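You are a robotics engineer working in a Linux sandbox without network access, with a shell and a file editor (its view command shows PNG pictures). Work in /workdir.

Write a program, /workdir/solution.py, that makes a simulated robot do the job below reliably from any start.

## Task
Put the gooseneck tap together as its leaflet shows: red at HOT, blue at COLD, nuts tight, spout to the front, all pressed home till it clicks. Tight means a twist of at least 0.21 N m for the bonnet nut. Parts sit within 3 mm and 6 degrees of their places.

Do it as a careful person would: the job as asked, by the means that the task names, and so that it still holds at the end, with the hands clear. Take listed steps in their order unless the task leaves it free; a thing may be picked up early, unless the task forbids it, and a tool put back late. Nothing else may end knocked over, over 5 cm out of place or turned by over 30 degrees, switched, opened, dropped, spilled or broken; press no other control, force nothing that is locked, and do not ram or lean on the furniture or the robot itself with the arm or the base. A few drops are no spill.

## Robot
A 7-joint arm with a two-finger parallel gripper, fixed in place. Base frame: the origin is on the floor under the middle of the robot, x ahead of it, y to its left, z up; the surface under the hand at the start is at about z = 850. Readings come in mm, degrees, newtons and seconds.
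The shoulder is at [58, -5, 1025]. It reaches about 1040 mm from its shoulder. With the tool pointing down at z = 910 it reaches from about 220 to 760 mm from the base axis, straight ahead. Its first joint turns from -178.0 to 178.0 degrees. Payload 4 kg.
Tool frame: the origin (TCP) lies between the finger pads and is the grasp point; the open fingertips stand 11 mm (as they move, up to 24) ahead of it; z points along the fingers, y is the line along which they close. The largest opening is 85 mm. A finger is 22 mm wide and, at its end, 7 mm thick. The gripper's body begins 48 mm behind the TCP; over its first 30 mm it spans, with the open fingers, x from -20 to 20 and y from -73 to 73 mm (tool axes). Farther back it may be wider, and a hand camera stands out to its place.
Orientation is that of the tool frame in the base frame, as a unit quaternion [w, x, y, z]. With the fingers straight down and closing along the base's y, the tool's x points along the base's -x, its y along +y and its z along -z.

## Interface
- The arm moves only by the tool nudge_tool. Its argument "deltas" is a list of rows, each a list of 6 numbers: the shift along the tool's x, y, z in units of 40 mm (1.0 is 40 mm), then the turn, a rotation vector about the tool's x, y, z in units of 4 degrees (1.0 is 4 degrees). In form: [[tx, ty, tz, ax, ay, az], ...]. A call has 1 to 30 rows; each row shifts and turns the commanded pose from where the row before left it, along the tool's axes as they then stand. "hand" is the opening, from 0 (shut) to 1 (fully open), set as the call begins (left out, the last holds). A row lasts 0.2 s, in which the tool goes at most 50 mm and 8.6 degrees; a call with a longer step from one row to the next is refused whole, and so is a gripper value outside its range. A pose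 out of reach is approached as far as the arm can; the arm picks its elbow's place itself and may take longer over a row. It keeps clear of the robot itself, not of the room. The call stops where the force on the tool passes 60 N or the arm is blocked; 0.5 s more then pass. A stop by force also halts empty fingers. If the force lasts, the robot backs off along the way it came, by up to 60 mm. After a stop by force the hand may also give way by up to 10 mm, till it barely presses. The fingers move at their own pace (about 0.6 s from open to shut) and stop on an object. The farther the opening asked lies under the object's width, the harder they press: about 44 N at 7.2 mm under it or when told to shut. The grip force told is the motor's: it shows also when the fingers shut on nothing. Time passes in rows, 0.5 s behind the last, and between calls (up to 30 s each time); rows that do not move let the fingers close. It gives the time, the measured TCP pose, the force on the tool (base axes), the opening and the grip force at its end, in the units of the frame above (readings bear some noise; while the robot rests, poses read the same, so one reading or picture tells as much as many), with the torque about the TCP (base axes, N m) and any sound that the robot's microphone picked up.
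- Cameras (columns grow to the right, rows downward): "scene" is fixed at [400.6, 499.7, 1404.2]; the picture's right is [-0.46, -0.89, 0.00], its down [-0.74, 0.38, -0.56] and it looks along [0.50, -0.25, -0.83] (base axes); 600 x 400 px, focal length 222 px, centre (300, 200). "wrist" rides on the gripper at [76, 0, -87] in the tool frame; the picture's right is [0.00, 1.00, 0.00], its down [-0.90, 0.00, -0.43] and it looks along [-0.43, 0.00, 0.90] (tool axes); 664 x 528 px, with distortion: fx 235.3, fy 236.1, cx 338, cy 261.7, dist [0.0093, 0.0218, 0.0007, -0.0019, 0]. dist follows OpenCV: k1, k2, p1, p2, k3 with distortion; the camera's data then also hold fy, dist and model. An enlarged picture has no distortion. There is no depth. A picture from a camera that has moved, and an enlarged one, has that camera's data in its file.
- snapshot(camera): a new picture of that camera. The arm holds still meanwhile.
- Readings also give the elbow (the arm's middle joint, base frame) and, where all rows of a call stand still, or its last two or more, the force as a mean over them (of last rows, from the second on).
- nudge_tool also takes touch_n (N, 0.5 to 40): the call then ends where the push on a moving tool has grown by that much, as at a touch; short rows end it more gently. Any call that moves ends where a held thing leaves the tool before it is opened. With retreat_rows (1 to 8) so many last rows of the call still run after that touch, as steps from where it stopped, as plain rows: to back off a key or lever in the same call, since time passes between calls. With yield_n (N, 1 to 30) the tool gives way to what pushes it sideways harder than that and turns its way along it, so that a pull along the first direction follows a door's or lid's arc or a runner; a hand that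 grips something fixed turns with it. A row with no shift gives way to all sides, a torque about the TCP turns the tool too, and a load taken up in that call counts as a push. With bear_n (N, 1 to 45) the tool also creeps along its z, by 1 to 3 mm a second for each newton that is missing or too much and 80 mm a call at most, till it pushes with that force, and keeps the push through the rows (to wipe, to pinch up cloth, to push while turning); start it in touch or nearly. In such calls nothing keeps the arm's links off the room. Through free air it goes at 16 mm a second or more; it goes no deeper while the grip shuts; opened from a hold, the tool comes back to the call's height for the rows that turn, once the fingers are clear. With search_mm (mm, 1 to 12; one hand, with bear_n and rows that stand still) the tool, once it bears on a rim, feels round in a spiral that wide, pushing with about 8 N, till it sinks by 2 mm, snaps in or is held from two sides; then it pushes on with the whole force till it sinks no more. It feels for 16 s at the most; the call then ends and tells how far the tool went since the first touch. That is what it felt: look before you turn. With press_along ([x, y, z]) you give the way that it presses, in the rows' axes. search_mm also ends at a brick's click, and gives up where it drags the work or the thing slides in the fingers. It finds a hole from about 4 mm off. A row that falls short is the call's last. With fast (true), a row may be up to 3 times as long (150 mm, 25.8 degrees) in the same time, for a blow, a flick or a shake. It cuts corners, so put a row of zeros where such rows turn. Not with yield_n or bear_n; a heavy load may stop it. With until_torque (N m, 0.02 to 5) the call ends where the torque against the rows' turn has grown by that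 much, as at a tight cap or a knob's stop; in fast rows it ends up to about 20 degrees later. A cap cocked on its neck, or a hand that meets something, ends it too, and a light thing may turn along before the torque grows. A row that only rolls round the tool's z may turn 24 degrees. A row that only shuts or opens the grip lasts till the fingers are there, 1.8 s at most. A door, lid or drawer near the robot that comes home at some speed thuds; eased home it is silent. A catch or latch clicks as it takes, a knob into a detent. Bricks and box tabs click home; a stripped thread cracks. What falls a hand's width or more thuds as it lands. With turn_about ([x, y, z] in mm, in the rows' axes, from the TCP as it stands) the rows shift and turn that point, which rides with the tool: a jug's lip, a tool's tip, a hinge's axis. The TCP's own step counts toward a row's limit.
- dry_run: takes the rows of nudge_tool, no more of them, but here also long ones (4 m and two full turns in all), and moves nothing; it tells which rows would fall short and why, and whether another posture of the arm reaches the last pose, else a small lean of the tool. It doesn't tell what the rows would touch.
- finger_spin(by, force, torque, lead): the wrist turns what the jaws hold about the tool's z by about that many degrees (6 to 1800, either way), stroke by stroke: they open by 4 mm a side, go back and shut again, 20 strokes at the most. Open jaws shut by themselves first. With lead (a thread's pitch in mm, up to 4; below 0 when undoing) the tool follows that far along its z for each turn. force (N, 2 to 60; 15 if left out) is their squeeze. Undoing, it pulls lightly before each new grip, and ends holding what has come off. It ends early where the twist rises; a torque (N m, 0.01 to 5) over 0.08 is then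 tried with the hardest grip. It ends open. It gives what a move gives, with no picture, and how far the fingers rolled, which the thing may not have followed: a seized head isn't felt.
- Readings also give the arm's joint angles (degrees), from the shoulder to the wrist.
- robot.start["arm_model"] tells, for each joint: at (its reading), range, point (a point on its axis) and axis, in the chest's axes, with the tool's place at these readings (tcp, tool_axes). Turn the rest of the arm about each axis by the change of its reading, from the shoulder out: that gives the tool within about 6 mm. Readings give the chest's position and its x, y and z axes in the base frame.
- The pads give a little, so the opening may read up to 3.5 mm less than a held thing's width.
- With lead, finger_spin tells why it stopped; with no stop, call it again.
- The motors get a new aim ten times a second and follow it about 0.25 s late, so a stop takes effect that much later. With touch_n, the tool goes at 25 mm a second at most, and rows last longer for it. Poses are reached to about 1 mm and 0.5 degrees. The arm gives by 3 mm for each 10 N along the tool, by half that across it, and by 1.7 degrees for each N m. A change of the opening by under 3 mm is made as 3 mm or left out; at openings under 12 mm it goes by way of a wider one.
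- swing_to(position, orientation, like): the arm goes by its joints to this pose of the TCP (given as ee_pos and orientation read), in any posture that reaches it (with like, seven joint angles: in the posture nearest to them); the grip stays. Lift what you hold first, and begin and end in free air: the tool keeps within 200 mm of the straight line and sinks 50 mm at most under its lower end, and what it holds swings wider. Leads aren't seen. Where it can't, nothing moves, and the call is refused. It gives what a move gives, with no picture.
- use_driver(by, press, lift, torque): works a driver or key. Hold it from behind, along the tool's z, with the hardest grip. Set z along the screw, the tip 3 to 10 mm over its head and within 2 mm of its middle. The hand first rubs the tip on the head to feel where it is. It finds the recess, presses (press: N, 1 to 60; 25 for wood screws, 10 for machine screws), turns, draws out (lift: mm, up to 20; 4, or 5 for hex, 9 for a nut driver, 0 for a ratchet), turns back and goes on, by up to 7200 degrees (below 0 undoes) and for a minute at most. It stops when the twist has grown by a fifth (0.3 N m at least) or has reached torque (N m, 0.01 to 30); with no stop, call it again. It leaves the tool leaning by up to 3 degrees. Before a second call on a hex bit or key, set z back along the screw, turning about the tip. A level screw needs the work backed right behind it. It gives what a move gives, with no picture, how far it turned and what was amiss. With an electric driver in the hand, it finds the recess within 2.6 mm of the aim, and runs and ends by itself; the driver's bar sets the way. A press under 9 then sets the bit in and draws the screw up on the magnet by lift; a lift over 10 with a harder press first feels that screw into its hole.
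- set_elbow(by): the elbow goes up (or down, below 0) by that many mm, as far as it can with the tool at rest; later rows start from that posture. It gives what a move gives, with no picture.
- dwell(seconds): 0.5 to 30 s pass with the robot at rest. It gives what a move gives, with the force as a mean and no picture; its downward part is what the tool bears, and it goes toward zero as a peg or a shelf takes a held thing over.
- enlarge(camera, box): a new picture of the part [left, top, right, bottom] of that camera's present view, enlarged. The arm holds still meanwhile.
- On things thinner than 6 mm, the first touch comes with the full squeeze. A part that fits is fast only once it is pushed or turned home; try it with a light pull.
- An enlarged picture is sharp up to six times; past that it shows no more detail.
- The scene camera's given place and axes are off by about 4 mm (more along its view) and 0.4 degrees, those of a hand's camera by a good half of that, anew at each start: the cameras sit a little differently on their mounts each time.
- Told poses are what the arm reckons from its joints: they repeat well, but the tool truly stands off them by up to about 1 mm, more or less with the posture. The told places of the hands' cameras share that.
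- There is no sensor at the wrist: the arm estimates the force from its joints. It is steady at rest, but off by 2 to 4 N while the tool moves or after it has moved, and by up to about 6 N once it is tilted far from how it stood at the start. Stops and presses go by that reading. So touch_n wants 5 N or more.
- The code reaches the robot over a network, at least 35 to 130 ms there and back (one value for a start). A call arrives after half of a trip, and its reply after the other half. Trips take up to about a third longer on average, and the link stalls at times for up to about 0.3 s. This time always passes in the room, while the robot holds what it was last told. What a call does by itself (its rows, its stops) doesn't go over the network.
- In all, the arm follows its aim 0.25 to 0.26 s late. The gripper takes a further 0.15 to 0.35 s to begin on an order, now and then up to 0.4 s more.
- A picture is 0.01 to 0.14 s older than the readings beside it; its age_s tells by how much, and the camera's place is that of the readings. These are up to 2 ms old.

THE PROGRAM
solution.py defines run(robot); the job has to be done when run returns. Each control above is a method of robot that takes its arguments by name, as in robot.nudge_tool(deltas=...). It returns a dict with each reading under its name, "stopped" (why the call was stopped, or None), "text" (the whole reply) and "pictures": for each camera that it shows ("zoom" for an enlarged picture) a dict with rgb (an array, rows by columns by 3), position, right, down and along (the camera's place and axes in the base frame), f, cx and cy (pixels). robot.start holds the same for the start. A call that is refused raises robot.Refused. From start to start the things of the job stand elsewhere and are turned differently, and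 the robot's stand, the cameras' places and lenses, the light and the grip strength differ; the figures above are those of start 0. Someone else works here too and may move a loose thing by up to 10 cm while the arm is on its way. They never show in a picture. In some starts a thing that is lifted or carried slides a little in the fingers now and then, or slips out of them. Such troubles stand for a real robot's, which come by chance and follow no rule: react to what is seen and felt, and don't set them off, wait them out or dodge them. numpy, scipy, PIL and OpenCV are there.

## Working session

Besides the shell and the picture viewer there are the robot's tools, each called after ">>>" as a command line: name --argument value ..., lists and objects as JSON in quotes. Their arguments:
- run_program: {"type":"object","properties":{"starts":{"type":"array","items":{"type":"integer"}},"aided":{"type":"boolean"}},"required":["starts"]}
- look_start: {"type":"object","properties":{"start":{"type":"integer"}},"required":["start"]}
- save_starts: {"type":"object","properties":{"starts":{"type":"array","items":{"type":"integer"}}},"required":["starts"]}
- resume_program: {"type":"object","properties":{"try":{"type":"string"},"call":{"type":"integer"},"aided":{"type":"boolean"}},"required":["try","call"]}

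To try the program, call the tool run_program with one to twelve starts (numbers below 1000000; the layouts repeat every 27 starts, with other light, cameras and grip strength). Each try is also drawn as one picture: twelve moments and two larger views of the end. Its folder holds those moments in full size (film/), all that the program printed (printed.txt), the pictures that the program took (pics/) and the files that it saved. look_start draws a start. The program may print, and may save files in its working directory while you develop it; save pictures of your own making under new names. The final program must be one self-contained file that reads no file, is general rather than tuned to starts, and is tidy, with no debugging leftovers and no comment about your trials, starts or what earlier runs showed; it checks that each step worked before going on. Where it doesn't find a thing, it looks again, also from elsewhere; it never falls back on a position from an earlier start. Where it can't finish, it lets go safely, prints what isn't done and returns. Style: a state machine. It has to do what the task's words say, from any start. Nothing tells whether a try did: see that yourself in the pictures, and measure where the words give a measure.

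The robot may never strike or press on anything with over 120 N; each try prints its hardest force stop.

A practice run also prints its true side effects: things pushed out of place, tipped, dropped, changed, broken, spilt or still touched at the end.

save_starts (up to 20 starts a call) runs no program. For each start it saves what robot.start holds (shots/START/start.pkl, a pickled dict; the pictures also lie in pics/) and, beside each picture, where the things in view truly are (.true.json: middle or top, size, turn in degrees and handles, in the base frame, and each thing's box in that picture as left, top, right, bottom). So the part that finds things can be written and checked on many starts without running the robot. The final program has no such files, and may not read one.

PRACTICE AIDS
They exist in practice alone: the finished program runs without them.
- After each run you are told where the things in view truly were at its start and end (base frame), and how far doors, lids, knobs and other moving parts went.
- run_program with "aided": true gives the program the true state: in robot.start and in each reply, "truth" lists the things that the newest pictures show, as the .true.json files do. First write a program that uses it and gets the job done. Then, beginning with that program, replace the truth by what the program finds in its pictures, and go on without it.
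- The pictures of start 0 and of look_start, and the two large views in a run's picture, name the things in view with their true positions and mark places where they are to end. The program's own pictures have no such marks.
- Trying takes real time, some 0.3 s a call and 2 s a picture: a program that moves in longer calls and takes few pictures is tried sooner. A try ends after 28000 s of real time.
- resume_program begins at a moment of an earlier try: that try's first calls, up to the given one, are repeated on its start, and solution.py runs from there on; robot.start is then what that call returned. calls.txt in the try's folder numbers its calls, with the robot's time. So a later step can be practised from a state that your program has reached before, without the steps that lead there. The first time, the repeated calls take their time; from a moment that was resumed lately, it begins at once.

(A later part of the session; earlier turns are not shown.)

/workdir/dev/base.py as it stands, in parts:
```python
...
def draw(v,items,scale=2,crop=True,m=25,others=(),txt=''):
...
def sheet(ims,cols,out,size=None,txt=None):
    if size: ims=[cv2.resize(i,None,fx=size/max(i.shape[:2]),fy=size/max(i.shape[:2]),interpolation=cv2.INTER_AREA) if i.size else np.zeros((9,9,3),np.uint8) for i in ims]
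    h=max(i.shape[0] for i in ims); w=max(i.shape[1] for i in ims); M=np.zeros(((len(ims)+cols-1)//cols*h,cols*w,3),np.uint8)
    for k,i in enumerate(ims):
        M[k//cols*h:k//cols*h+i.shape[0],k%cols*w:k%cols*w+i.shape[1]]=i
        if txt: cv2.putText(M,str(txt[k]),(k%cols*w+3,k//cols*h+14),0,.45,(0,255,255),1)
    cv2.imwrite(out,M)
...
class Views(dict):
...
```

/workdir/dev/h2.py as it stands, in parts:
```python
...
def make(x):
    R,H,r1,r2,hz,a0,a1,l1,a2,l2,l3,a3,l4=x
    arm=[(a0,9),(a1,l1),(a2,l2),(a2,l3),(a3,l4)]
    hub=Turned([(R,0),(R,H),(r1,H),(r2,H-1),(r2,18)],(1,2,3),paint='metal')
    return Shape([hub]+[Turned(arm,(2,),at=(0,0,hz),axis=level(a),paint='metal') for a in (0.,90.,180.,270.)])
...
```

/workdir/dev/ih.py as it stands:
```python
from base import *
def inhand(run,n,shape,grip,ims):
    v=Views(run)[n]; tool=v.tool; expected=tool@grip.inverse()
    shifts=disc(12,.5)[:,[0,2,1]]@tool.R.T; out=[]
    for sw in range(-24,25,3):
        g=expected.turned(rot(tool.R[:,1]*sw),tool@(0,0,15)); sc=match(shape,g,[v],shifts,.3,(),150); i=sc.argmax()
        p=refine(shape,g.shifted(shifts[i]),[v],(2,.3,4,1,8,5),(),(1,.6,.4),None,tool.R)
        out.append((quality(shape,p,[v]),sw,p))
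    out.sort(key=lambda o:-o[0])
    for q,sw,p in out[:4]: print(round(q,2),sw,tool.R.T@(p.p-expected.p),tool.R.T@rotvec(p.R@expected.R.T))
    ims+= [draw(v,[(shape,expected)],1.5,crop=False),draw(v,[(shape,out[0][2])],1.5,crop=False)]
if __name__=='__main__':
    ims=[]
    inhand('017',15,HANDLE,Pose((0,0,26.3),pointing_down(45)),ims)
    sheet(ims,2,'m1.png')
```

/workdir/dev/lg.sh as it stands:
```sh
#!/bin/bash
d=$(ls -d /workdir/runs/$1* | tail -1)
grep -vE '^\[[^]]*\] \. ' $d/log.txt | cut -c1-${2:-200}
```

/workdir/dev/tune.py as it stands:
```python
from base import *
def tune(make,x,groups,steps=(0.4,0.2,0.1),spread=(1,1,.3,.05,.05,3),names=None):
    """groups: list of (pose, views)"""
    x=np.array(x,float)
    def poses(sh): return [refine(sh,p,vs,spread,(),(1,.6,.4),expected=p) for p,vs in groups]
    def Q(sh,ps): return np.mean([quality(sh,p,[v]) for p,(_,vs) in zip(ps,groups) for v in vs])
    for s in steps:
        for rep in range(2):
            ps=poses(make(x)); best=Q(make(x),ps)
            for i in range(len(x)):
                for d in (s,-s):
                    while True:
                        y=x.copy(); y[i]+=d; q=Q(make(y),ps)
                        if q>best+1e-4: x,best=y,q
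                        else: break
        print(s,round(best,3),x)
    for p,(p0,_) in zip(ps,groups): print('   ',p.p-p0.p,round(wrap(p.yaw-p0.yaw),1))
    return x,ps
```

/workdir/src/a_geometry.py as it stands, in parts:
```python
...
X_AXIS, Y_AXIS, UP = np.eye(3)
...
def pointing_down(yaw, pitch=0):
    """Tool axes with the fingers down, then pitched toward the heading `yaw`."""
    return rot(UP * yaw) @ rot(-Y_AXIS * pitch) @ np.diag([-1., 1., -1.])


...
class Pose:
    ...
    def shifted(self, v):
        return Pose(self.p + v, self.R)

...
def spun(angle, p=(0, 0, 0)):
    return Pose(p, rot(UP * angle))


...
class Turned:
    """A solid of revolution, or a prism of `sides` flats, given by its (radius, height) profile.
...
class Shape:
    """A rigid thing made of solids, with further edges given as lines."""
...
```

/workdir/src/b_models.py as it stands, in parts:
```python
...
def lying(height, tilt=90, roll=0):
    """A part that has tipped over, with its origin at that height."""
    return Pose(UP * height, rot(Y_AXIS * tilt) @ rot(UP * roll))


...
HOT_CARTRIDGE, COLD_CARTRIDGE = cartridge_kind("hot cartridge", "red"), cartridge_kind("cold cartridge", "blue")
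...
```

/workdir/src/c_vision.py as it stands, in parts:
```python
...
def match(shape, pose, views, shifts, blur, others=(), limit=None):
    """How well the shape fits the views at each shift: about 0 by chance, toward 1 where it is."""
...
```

>>> run_program --starts '[0,23,26,14]'

```text
start 0: the program ran to its end; ended at 601 s after 203 calls; force stops 0; side effects: none; picture: runs/018_start0/film.png
truly, at the start (base frame, mm): tap body middle [548.0, 195.0, 885.0], turned 61.0 degrees; hot cartridge middle [414.0, 434.0, 886.0], turned 151.0 degrees; bell cover middle [568.0, 507.0, 877.0], turned 155.0 degrees; cold cartridge middle [398.0, 247.0, 881.0], turned 138.0 degrees; bell cover middle [543.0, 592.0, 877.0], turned 67.0 degrees; drain pull rod middle [461.0, 560.0, 894.0], turned -90.0 degrees; bonnet nut middle [500.0, 415.0, 862.0], turned -90.0 degrees; cross handle middle [449.0, -11.0, 867.0], turned -143.0 degrees; bonnet nut middle [500.0, 485.0, 862.0], turned -90.0 degrees; cross handle middle [363.0, -128.0, 863.0], turned -21.0 degrees; cold button middle [608.0, -10.0, 864.0], turned 90.0 degrees; gooseneck spout middle [576.0, -91.0, 924.0], turned 0.0 degrees; tap trim tray middle [498.0, -107.0, 863.0], turned -90.0 degrees; gooseneck tap leaflet middle [765.0, 190.0, 983.0], turned -90.0 degrees
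truly, at the end (base frame, mm): tap body middle [548.0, 195.0, 885.0], turned 60.0 degrees; hot cartridge middle [524.0, 151.0, 923.0], turned 60.0 degrees; bell cover middle [523.0, 151.0, 914.0], turned 156.0 degrees; cold cartridge middle [574.0, 240.0, 923.0], turned 59.0 degrees; bell cover middle [529.0, 531.0, 877.0], turned 66.0 degrees; drain pull rod middle [461.0, 560.0, 894.0], turned -90.0 degrees; cross handle middle [449.0, -11.0, 867.0], turned -143.0 degrees; bonnet nut middle [573.0, 239.0, 919.0], turned 110.0 degrees; cross handle middle [363.0, -128.0, 863.0], turned -21.0 degrees; cold button middle [608.0, -10.0, 864.0], turned 90.0 degrees; gooseneck spout middle [576.0, -91.0, 924.0], turned 0.0 degrees; tap parts tray middle [500.0, 490.0, 864.0], turned -90.0 degrees; saturday lid of the weekly pill box middle [632.0, 685.0, 874.0], turned to -0.0 degrees (shut 0.0, open 120.0); friday lid of the weekly pill box middle [632.0, 717.0, 874.0], turned to -0.0 degrees (shut 0.0, open 120.0)
truly, parts that move: saturday lid of the weekly pill box turns from 0 (shut) to 120 (open) degrees: -0 at the start, -0 to -0 on the way, -0 at the end; friday lid of the weekly pill box turns from 0 (shut) to 120 (open) degrees: -0 at the start, -0 to -0 on the way, -0 at the end; uv sanitizer lid turns from 0 (shut) to 105 (open) degrees: -0 at the start, -0 to -0 on the way, -0 at the end; thursday lid of the weekly pill box turns from 0 (shut) to 120 (open) degrees: -0 at the start, -0 to -0 on the way, -0 at the end
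!! SETBACK PICK bell cover the bell cover is not where it was
solution.py:531: RuntimeWarning: Mean of empty slice.
  found = self.sample(self.field(blur * self.pixels_per_mm(points.mean(0) + shifts.mean(0))), pixels)
  ret = um.true_divide(
Traceback (most recent call last):
  File "solution.py", line 1743, in run
    job.run()
    ~~~~~~~^^
  File "solution.py", line 1302, in run
    state = getattr(self, state.name.lower())()
  File "solution.py", line 1468, in locate
    self.pin_down(self.part)
    ~~~~~~~~~~~~~^^^^^^^^^^^
  File "solution.py", line 1360, in pin_down
    self.review(part, views, *area)
    ~~~~~~~~~~~^^^^^^^^^^^^^^^^^^^^
  File "solution.py", line 1345, in review
    self.finder.find([other], views, centre, half)
    ~~~~~~~~~~~~~~~~^^^^^^^^^^^^^^^^^^^^^^^^^^^^^^
  File "solution.py", line 1115, in find
    found = self.candidates(parts[0], views, centre, half)
  File "solution.py", line 1106, in candidates
    for guess in scan(part.shape, guesses, views, places, step, 4 if kind is BODY_KIND else 12):
                 ~~~~^^^^^^^^^^^^^^^^^^^^^^^^^^^^^^^^^^^^^^^^^^^^^^^^^^^^^^^^^^^^^^^^^^^^^^^^^^
  File "solution.py", line 645, in scan
    total[chosen] += view.agreement(points, tangents, places[chosen], 0.5 * step)[0] / len(points)
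                     ~~~~~~~~~~~~~~^^^^^^^^^^^^^^^^^^^^^^^^^^^^^^^^^^^^^^^^^^^^^^
  File "solution.py", line 531, in agreement
    found = self.sample(self.field(blur * self.pixels_per_mm(points.mean(0) + shifts.mean(0))), pixels)
                        ~~~~~~~~~~^^^^^^^^^^^^^^^^^^^^^^^^^^^^^^^^^^^^^^^^^^^^^^^^^^^^^^^^^^^^
  File "solution.py", line 480, in field
    blur = 2 ** (round(2 * np.log2(max(blur, 0.7))) / 2)
                 ~~~~~^^^^^^^^^^^^^^^^^^^^^^^^^^^^^
ValueError: cannot convert float NaN to integer

start 23: the program ran to its end; ended at 741 s after 290 calls; force stops 0; side effects: none; picture: runs/018_start23/film.png
truly, at the start (base frame, mm): tap body middle [541.0, 119.0, 885.0], turned -23.0 degrees; hot cartridge middle [378.0, 273.0, 881.0], turned -64.0 degrees; bell cover middle [609.0, 424.0, 877.0], turned 22.0 degrees; cold cartridge middle [409.0, 355.0, 886.0], turned 26.0 degrees; bell cover middle [599.0, 518.0, 877.0], turned 142.0 degrees; drain pull rod middle [471.0, 511.0, 894.0], turned -86.0 degrees; bonnet nut middle [503.0, 365.0, 862.0], turned 57.0 degrees; cross handle middle [434.0, -20.0, 863.0], turned -117.0 degrees; hot button middle [571.0, -246.0, 862.0], turned -103.0 degrees; bonnet nut middle [508.0, 478.0, 862.0], turned 7.0 degrees; cross handle middle [399.0, -198.0, 867.0], turned 13.0 degrees; cold button middle [593.0, -154.0, 862.0], turned 149.0 degrees; gooseneck spout middle [578.0, -144.0, 924.0], turned 0.0 degrees; tap parts tray middle [514.0, 443.0, 864.0], turned -86.0 degrees
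truly, at the end (base frame, mm): tap body middle [542.0, 120.0, 885.0], turned -23.0 degrees; hot cartridge middle [495.0, 140.0, 923.0], turned 158.0 degrees; bell cover middle [495.0, 140.0, 914.0], turned 79.0 degrees; bell cover middle [590.0, 99.0, 914.0], turned 139.0 degrees; drain pull rod middle [548.0, 138.0, 931.0], turned -79.0 degrees; bonnet nut middle [495.0, 140.0, 919.0], turned 45.0 degrees; cross handle middle [434.0, -20.0, 863.0], turned -117.0 degrees; hot button middle [571.0, -246.0, 862.0], turned -103.0 degrees; cross handle middle [399.0, -198.0, 867.0], turned 13.0 degrees; cold button middle [593.0, -154.0, 862.0], turned 149.0 degrees; gooseneck spout middle [578.0, -144.0, 924.0], turned 0.0 degrees; gooseneck tap leaflet middle [765.0, 140.0, 983.0], turned -90.0 degrees; tap parts tray middle [514.0, 444.0, 864.0], turned -86.0 degrees; tap trim tray middle [500.0, -160.0, 863.0], turned -90.0 degrees; nail lamp middle [950.0, 135.0, 903.0], turned -90.0 degrees
truly, parts that move: saturday lid of the weekly pill box turns from 0 (shut) to 120 (open) degrees: -0 at the start, -0 to -0 on the way, -0 at the end; friday lid of the weekly pill box turns from 0 (shut) to 120 (open) degrees: -0 at the start, -0 to -0 on the way, -0 at the end
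!! SETBACK PICK pull rod the pull rod is not where it was
!! SETBACK PICK pull rod there is no way to grip the pull rod
!! SETBACK PICK pull rod there is no way to grip the pull rod
!! SETBACK PICK pull rod there is no way to grip the pull rod
!! SETBACK PICK pull rod there is no way to grip the pull rod
!! SETBACK PICK pull rod there is no way to grip the pull rod
!! SETBACK PICK pull rod there is no way to grip the pull rod
!! SETBACK PICK pull rod there is no way to grip the pull rod
Stopped, because there is no way to grip the pull rod. Not done: pull rod, spout, cross handle, cross handle, hot button, cold button.

start 26: the program ran to its end; ended at 590 s after 201 calls; force stops 0; side effects: none; picture: runs/018_start26/film.png
truly, at the start (base frame, mm): tap body middle [541.0, 128.0, 885.0], turned 178.0 degrees; hot cartridge middle [508.0, 315.0, 881.0], turned -159.0 degrees; bell cover middle [657.0, 565.0, 877.0], turned 34.0 degrees; cold cartridge middle [466.0, 268.0, 881.0], turned 92.0 degrees; bell cover middle [579.0, 557.0, 877.0], turned 95.0 degrees; drain pull rod middle [533.0, 564.0, 894.0], turned -93.0 degrees; bonnet nut middle [563.0, 417.0, 862.0], turned -93.0 degrees; cross handle middle [600.0, -9.0, 867.0], turned -40.0 degrees; hot button middle [407.0, -145.0, 859.0], turned -91.0 degrees; bonnet nut middle [567.0, 486.0, 862.0], turned -93.0 degrees; cross handle middle [536.0, -181.0, 867.0], turned -166.0 degrees; cold button middle [557.0, -116.0, 863.0], turned 38.0 degrees; gooseneck spout middle [630.0, -111.0, 924.0], turned -3.0 degrees; tap trim tray middle [551.0, -122.0, 863.0], turned -93.0 degrees
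truly, at the end (base frame, mm): tap body middle [541.0, 128.0, 885.0], turned 178.0 degrees; hot cartridge middle [592.0, 127.0, 923.0], turned 175.0 degrees; bell cover middle [657.0, 565.0, 877.0], turned 34.0 degrees; bell cover middle [579.0, 554.0, 877.0], turned 94.0 degrees; drain pull rod middle [533.0, 564.0, 894.0], turned -93.0 degrees; bonnet nut middle [592.0, 126.0, 919.0], turned -113.0 degrees; cross handle middle [600.0, -9.0, 867.0], turned -40.0 degrees; bonnet nut middle [490.0, 130.0, 919.0], turned -115.0 degrees; cross handle middle [536.0, -181.0, 867.0], turned -166.0 degrees; cold button middle [557.0, -116.0, 863.0], turned 38.0 degrees; gooseneck spout middle [630.0, -111.0, 924.0], turned -3.0 degrees; tap parts tray middle [567.0, 491.0, 864.0], turned -93.0 degrees; saturday lid of the weekly pill box middle [682.0, 685.0, 874.0], turned to -0.0 degrees (shut 0.0, open 120.0); friday lid of the weekly pill box middle [682.0, 716.0, 874.0], turned to -0.0 degrees (shut 0.0, open 120.0); thursday lid of the weekly pill box middle [682.0, 748.0, 874.0], turned to -0.0 degrees (shut 0.0, open 120.0); wednesday lid of the weekly pill box middle [682.0, 780.0, 874.0], turned to -0.0 degrees (shut 0.0, open 120.0)
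truly, parts that move: saturday lid of the weekly pill box turns from 0 (shut) to 120 (open) degrees: -0 at the start, -0 to -0 on the way, -0 at the end; friday lid of the weekly pill box turns from 0 (shut) to 120 (open) degrees: -0 at the start, -0 to -0 on the way, -0 at the end; thursday lid of the weekly pill box turns from 0 (shut) to 120 (open) degrees: -0 at the start, -0 to -0 on the way, -0 at the end; wednesday lid of the weekly pill box turns from 0 (shut) to 120 (open) degrees: -0 at the start, -0 to -0 on the way, -0 at the end
!! SETBACK INSERT bell cover the part has not gone in
!! SETBACK INSERT bell cover there is no way to the place
!! SETBACK RECOVER bell cover it found no way there; nothing moved
!! SETBACK INSERT bell cover there is no way to the place
!! SETBACK INSERT bell cover there is no way to the place
!! SETBACK RECOVER bell cover it found no way there; nothing moved
!! SETBACK INSERT bell cover there is no way to the place
!! SETBACK INSERT bell cover there is no way to the place
Stopped, because there is no way to the place. Not done: bell cover, bell cover, pull rod, spout, cross handle, cross handle, hot button, cold button.

start 14: the program ran to its end; ended at 259 s after 132 calls; force stops 0; side effects: none; picture: runs/018_start14/film.png
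truly, at the start (base frame, mm): tap body middle [508.0, 143.0, 885.0], turned 81.0 degrees; hot cartridge middle [385.0, 158.0, 881.0], turned -48.0 degrees; bell cover middle [592.0, 396.0, 877.0], turned 175.0 degrees; cold cartridge middle [396.0, 226.0, 881.0], turned 82.0 degrees; bell cover middle [561.0, 462.0, 877.0], turned 102.0 degrees; drain pull rod middle [463.0, 509.0, 894.0], turned -89.0 degrees; bonnet nut middle [504.0, 364.0, 862.0], turned -89.0 degrees; cross handle middle [526.0, -19.0, 863.0], turned -169.0 degrees; hot button middle [598.0, -10.0, 859.0], turned -2.0 degrees; bonnet nut middle [503.0, 409.0, 862.0], turned -90.0 degrees; cross handle middle [439.0, -55.0, 867.0], turned -40.0 degrees; cold button middle [545.0, -219.0, 862.0], turned -5.0 degrees; gooseneck spout middle [578.0, -144.0, 924.0], turned 0.0 degrees; tap parts tray middle [503.0, 439.0, 864.0], turned -89.0 degrees
truly, at the end (base frame, mm): tap body middle [508.0, 143.0, 885.0], turned 81.0 degrees; hot cartridge middle [500.0, 93.0, 923.0], turned -95.0 degrees; bell cover middle [592.0, 396.0, 877.0], turned 175.0 degrees; cold cartridge middle [411.0, 151.0, 859.0], turned 157.0 degrees; bell cover middle [561.0, 462.0, 877.0], turned 102.0 degrees; drain pull rod middle [463.0, 509.0, 894.0], turned -89.0 degrees; bonnet nut middle [504.0, 364.0, 862.0], turned -89.0 degrees; cross handle middle [526.0, -19.0, 863.0], turned -169.0 degrees; hot button middle [598.0, -10.0, 859.0], turned -2.0 degrees; bonnet nut middle [503.0, 409.0, 862.0], turned -90.0 degrees; cross handle middle [439.0, -55.0, 867.0], turned -40.0 degrees; cold button middle [545.0, -219.0, 862.0], turned -5.0 degrees; gooseneck spout middle [578.0, -144.0, 924.0], turned 0.0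 degrees; tap trim tray middle [500.0, -160.0, 863.0], turned -90.0 degrees; tap parts tray middle [503.0, 439.0, 864.0], turned -89.0 degrees; gooseneck tap leaflet middle [759.0, 183.0, 983.0], turned -91.0 degrees
!! SETBACK INSERT cold cartridge the arm was stopped on its way
!! SETBACK PICK cold cartridge there is no way to grip the cold cartridge
!! SETBACK PICK cold cartridge there is no way to grip the cold cartridge
!! SETBACK PICK cold cartridge there is no way to grip the cold cartridge
!! SETBACK PICK cold cartridge there is no way to grip the cold cartridge
!! SETBACK PICK cold cartridge there is no way to grip the cold cartridge
!! SETBACK PICK cold cartridge there is no way to grip the cold cartridge
!! SETBACK PICK cold cartridge there is no way to grip the cold cartridge
Stopped, because there is no way to grip the cold cartridge. Not done: cold cartridge, bonnet nut, bonnet nut, bell cover, bell cover, pull rod, spout, cross handle, cross handle, hot button, cold button.
```

```bash
cd /workdir; dev/lg.sh 018_start14 200 | grep -v '==' | sed -n '2p;12,26p'; n=$(grep -m1 SETBACK runs/018_start14/log.txt | cut -d' ' -f1 | tr -d '['); grep -E "^\[($((n-4))|$((n-3))|$((n-2))|$((n-1))|$n|$((n+1))|$((n+2))) " runs/018_start14/log.txt | grep '\] \. ' | cut -c1-330
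```

```text
[31 102s] calibrated [1.2 1.64 -2.17] [0.18 0.02 -0.15] [508.31 143.83 848.54] 80.67063905631846 [662.07 186.01 851.22]
[31 212s] #### step 0 after call 31
[35 234s] confirm hot cartridge 0.67 [385.5 158.4 879.5] -228.3 0.1 | truth off [0.5 0.4 -1.5] yaw -48.0 tilt 0
[37 238s] plan 7 [0. 0. 62.47] -180 0 20.8 None
[39 240s] hover 0.7 [0.23 -0.08 0.01]
[44 250s] in hand [(0.51, ([0.2, 0.2, -0.]), ([0.1, 0., 0.])), (0.43, ([0.2, 0.1, 0.]), ([0.1, 0., 0.1])), (0.35, ([0.1, 0.5, -3.8]), ([-0.7, -3.5, -0.1]))]
[45 251s] body 0.69 0.69 [0. 0. 0.] [0.14 0.1 -0.] 0.06
[48 256s] touch at gap 21.5 [0.2 -0.26 21.53]
[51 263s] pressed to gap -0.1 [0.15 -0.78 -0.07] 0
[58 273s] confirm tap body 0.72 [508.4 144. 883.6] 80.6 0.0 | truth off [0.4 1. -1.4] yaw 81.0 tilt 0
[58 274s] check 0.71 [0.41 -0.49 0.69] 0.4 4.5 False False
[58 274s] #### step 1 after call 58
[62 280s] confirm cold cartridge 0.78 [396.5 227. 880.2] -97.7 0.0 | truth off [0.5 1. -0.8] yaw 82.0 tilt 0
[64 284s] plan 0 [0. 0. 62.47] 40 0 20.8 None
[66 286s] hover 0.79 [0.01 0.14 -0.]
[70 294s] !! SETBACK INSERT cold cartridge the arm was stopped on its way
[66 286s] . picture [397. 227. 880.] 40 from [357. 292. 1039.]
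[67 289s] . nudge_ {deltas: 11, touch_n: 8} p=[396.2 227.4 911.3] yaw=-58 tilt=0.3 F=[0.3 -0.8 1.2] M=[0.13 -0.05 0.1] w=20.3/0.2 q=[17 24 -23 105 12 53 77] 
[68 290s] . nudge_ {deltas: 2, hand: 0.0} p=[396.2 227.4 911.2] yaw=-58 tilt=0.3 F=[0.3 -0.8 1.2] M=[0.11 -0.04 0.11] w=8.0/42.8 q=[17 24 -23 105 12 53 77] 
[69 292s] . nudge_ {deltas: 7} p=[396.1 227.1 998.5] yaw=-58 tilt=0.1 F=[0.5 0.1 -1.] M=[-0.12 -0.13 -0.06] w=8.0/42.9 q=[15 18 -25 96 8 68 80] 
[70 294s] . nudge_ {deltas: 6} p=[494.1 201.3 998.1] yaw=-59 tilt=0.3 F=[-1.1 -0.3 0.4] M=[-0.09 -0.36 0.08] w=0.0/30.6 q=[12 27 -21 82 9 73 88] stopped in row 4: the held thing left the tool; the commande 
[71 295s] . nudge_ {deltas: 2} p=[494. 200.9 998.] yaw=-59 tilt=0.1 F=[-1.3 -0.9 0.3] M=[0.03 -0.31 -0.03] w=0.0/30.6 q=[12 27 -21 82 10 73 88] 
[72 296s] . nudge_ {deltas: 2, hand: 0.17} p=[494. 200.9 998.] yaw=-59 tilt=0.1 F=[-1.3 -0.9 0.3] M=[0.02 -0.3 -0.02] w=14.7/0.0 q=[12 27 -21 82 10 73 88] 
```

```bash
cd /workdir; dev/lg.sh 018_start23 220 | grep -v '==' | awk '/step 6/{f=1} f' | head -18; echo; dev/lg.sh 018_start26 220 | grep -v '==' | awk '/step 4/{f=1} f' | head -12; echo;  dev/lg.sh 018_start0 220 | grep -v '==' | awk '/step 4/{f=1} f' | head -18
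```

```text
[193 804s] #### step 6 after call 193
[197 810s] confirm pull rod 0.56 [470.6 510.4 893.7] 0.0 1.8 | truth off [-0.4 -0.6 -0.3] yaw -86.0 tilt 2
[199 813s] plan 12 [1.01 1.75 87.83] -120 12 27 None
[201 814s] hover 0.59 [-0.12 0.25 -0.]
[208 831s] in hand [(0.69, ([0., -0., -0.1]), ([-0., 0., -0.2])), (0.6, ([0.6, -0., -0.8]), ([-0., 0., -0.3])), (0.5, ([0.6, -0.1, -0.6]), ([0., 0.1, 0.]))]
[209 832s] body 0.58 0.59 [0. 0. 0.] [0.01 -0. 0.] -0.03
[212 838s] touch at gap 0.4 [-0.31 0.12 0.43]
[213 841s] pressed to gap 0.4 [0.35 1.45 0.42] 0
[220 854s] confirm tap body 0.59 [542.1 119.4 901.4] -23.3 0.0 | truth off [1.1 0.4 16.4] yaw -23.0 tilt 0
[220 854s] check 0.37 [0.12 -0.32 4.04] 2.9 0.3 False False
[222 859s] plan 0 [0. 0. 85.99] -80 0 27 None
[224 860s] hover 0.1 [-0.25 0.28 -0.]
[224 860s] !! SETBACK PICK pull rod the pull rod is not where it was
[231 868s] confirm tap body 0.6 [542.2 119.5 901.4] -23.3 0.0 | truth off [1.2 0.5 16.4] yaw -23.0 tilt 0
[231 868s] check 0.13 [0.03 -0.16 22.29] 1.7 0.0 False False
[235 875s] confirm pull rod 0.68 [524.5 168.7 859.5] -203.8 90.0 | truth off [53.5 -342.3 -34.5] yaw -86.0 tilt 2
[235 880s] !! SETBACK PICK pull rod there is no way to grip the pull rod
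[244 898s] confirm pull rod 0.7 [522.4 170.4 859.5] -203.5 90.0 | truth off [51.4 -340.6 -34.5] yaw -86.0 tilt 2

[152 732s] #### step 4 after call 152
[157 741s] confirm bell cover 0.62 [578.9 556.3 877.2] -0.0 0.0 | truth off [-0.1 -0.7 0.2] yaw 95.0 tilt 0
[160 751s] plan 90 [1.62 -9.19 36.28] -260 48 56.9 None
[162 753s] hover 0.66 [-0.33 -0.56 -0.03]
[167 766s] in hand [(0.38, ([0., 0., 0.]), ([0., 0.1, -0.1])), (0.39, ([0.7, 0., 0.2]), ([0., 0., -0.3])), (0.26, ([2.9, 0.1, -3.9]), ([0., 13.5, -0.1]))]
[168 768s] body 0.66 0.68 [0. 1. 0.] [0.26 0.39 -0.] -0.09
[171 776s] touch at gap 30.4 [-1.03 0.07 30.38]
[173 785s] touch at gap 20.2 [-1.33 0.29 20.23]
[174 804s] !! SETBACK INSERT bell cover the part has not gone in
[179 814s] in hand [(0.11, ([-0.4, 0., -0.2]), ([-0., 0., 0.8])), (0.12, ([-2.1, -0., -4.1]), ([-0., -0., -0.4])), (0.47, ([2.7, 0.4, -5.2]), ([-0.2, 15.9, 1.2]))]
[179 814s] !! SETBACK INSERT bell cover there is no way to the place
[183 820s] !! SETBACK RECOVER bell cover it found no way there; nothing moved

[159 772s] #### step 4 after call 159
[163 782s] confirm bell cover 0.6 [568. 507.6 878.7] 0.1 0.0 | truth off [-0. 0.6 1.7] yaw 155.0 tilt 0
[165 787s] plan 18 [2.32 1.95 37.11] -140 12 56.9 None
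[167 789s] hover 0.69 [0.26 0.05 -0.02]
[172 802s] in hand [(0.72, ([0., 0.1, -0.]), ([0.1, -0., 1.3])), (0.64, ([-0.1, 0.1, 0.]), ([0., -0.1, 2.5])), (0.55, ([-0.9, 0.8, 0.4]), ([-0.5, -0.8, -0.3]))]
[173 804s] body 0.55 0.59 [0. 0. 0.] [0.38 -0.03 0.] 0.11
[176 815s] touch at gap 0.3 [0.11 -1.07 0.28]
[177 818s] pressed to gap 0.2 [0.4 -1.25 0.18] 0
[184 829s] confirm tap body 0.7 [548.9 195.3 902.5] 60.4 0.0 | truth off [0.9 0.3 17.5] yaw 61.0 tilt 0
[184 829s] check 0.74 [0.3 -0.31 0.08] 0.8 0.0 False False
[184 829s] #### step 5 after call 184
[188 837s] confirm bell cover 0.68 [543.2 592.7 878.5] -0.0 0.0 | truth off [0.2 0.7 1.5] yaw 67.0 tilt 0
[190 842s] plan 25 [-0.21 -0.18 37.87] -140 24 56.9 None
[192 844s] hover 0.0 [-0. 0.03 -0.]
[192 844s] !! SETBACK PICK bell cover the bell cover is not where it was
[199 852s] confirm bell cover 0.01 [538.1 592.7 875.8] -0.0 0.0 | truth off [-4.9 0.7 -1.2] yaw 67.0 tilt 0
[203 859s] Traceback (most recent call last): File "solution.py", line 1743, in run job.run() ~~~~~~~^^ File "solution.py", line 1302, in run state = getattr(self, state.name.lower())() File "solution.py", line 1468, in 
```

```bash
cd /workdir; dev/lg.sh 018_start14 200 | grep -v '==' | sed -n '27,31p'; cd dev; python3 - <<'E'
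from base import *
ims=[];txt=[]
for run,ns in (('018_start14',(77,84)),('018_start23',(217,220,235)),('018_start26',(162,167,179))):
    V=Views(run)
    for n in ns:
        n=min(k for k in V.info if k>=n); ims.append(V[n].rgb[...,::-1]); txt.append(f'{run[9:]} {n}')
sheet(ims,4,'m1.png',480,txt)
E
```

```text
[77 303s] confirm cold cartridge 0.0 [501.2 197.1 877.7] 74.2 0.0 | truth off [105.2 -28.9 -3.3] yaw 82.0 tilt 0
[81 313s] find cold cartridge [(0.59, ([411., 151., 857.]), 90), (0.22, ([423., 180., 858.]), 90), (0.21, ([415., 166., 858.]), 90)]
[85 322s] confirm cold cartridge 0.64 [411. 151.4 857.] -112.5 90.0 | truth off [15. -74.6 -24.] yaw 82.0 tilt 0
[85 325s] !! SETBACK PICK cold cartridge there is no way to grip the cold cartridge
[94 342s] confirm cold cartridge 0.66 [410.9 151.3 858.1] -112.7 90.0 | truth off [14.9 -74.7 -22.9] yaw 82.0 tilt 0
```

View /workdir/dev/m1.png

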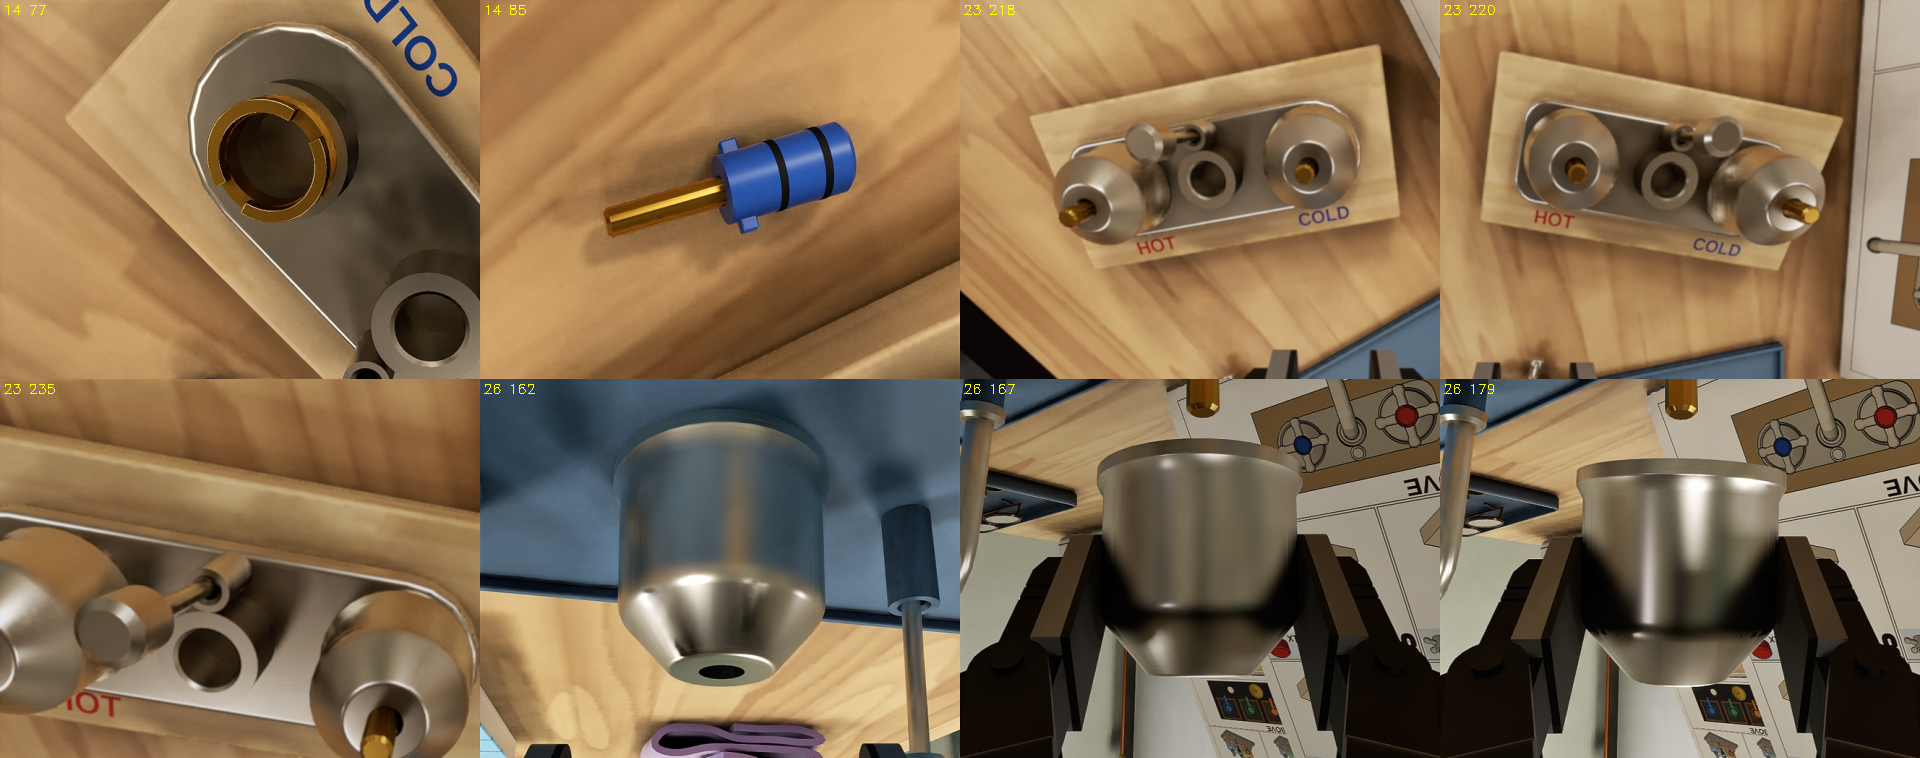

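```bash
cd /workdir/dev; cat > h4.py <<'E'
from tune import *
ims=[]
def go(make,x,G,show,**k):
    x,ps=tune(make,x,G,**k); sh=make(x)
    for g,i in show: ims.append(draw(G[g][1][i],[(sh,ps[g])],3,m=40))
    return sh
V=Views('018_start26'); W=Views('018_start0'); N=lambda V,*n:[V[min(k for k in V.info if k>=m)] for m in n]
def bell(x):
    f,g,R,h,r=x
    return Shape([Turned([(23,0),(23,f),(R,g),(R,h),(r,45),(4.8,45),(4.8,40)],(0,1,3,4,5))])
print('bell'); B=go(bell,[3,5,21.7,32.4,10.9],[(spun(0,(579,556.3,855)),N(V,153,156,162)),(spun(0,(568,507.5,856)),N(W,160,162,167))],[(0,2),(1,2)],steps=(.4,.2),spread=(1,1,1,.05,.05,3))
V=Views('018_start14')
def cart(x):
    a,b,w=x
    lugs=[Turned([(1.7,8.7),(1.7,12.1)],(1,),at=(0,0,27.2),axis=s*Y_AXIS,sides=4) for s in (-1,1)]
    return Shape([Turned([(8,0),(9,1),(9,a),(9,a+w),(9,b),(9,b+w),(9,30.8)],(1,2,3,4,5,6)),Turned([(4,30.8),(4,60.9),(2.9,62)],(1,2))]+lugs)
P=spun(-22.5-90)@lying(9); P=P.shifted((411,151.4,858)-P@(0,0,31)); print(P.yaw,P.axis)
vs=N(V,82,84,91,93)
c=[(match(COLD_CARTRIDGE.shape,P@spun(r),vs,np.zeros((1,3)),.3)[0],r) for r in range(-45,46,5)]; P=P@spun(max(c)[1]); print(max(c))
print('cart'); go(cart,[7,18,1.6],[(P,vs),(spun(82,(396.5,227,849)),N(V,59,61,66))],[(0,0),(0,1),(1,2)],steps=(.8,.4,.2),spread=(1,1,1,2,2,3))
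import ih
ih.inhand('018_start26',167,B,Pose((1.62,-9.19,36.28),pointing_down(100,48)),ims)
ih.inhand('018_start26',167,B,Pose((1.62,-9.19,36.28),pointing_down(100,-48)),[])
sheet(ims,4,'m1.png',470)
E
python3 h4.py
```

```text
bell
0.4 0.44 [ 3.4  6.2 21.7 32.4 10.9]
0.2 0.482 [ 2.   7.8 21.5 32.8 10.9]
    [-0.32 -0.16 -0.42] -0.0
    [ 0.18  0.12 -0.08] 0.0
-112.5 [-0.38 -0.92  0.  ]
(np.float64(0.6911060139191958), 20)
cart
0.8 0.743 [ 7.8 18.8  0. ]
0.4 0.743 [ 7.8 18.8  0. ]
0.2 0.743 [ 7.8 18.8  0. ]
    [ 0.14 -0.02 -0.07] -0.3
    [-0.09  0.04  0.04] 0.4
0.49 -3 [ 1.28  0.12 -1.54] [ 0.   -1.78 -0.17]
0.49 -6 [ 1.17  0.01 -1.43] [-0.   -1.86 -0.26]
0.43 3 [-0.11  0.01  0.24] [ 0.02  1.54 -0.3 ]
0.43 0 [-0.14  0.04  0.27] [ 0.01  1.51 -0.24]
0.43 9 [ 1.7  -0.09 -5.99] [-0.01  8.66  0.3 ]
0.34 12 [ 2.2   0.12 -6.47] [ 0.02 11.86 -0.46]
0.33 6 [ 0.77  0.04 -6.19] [ 0.    6.54 -0.2 ]
0.32 3 [-0.59  0.07 -7.55] [-0.    3.98 -0.17]
```

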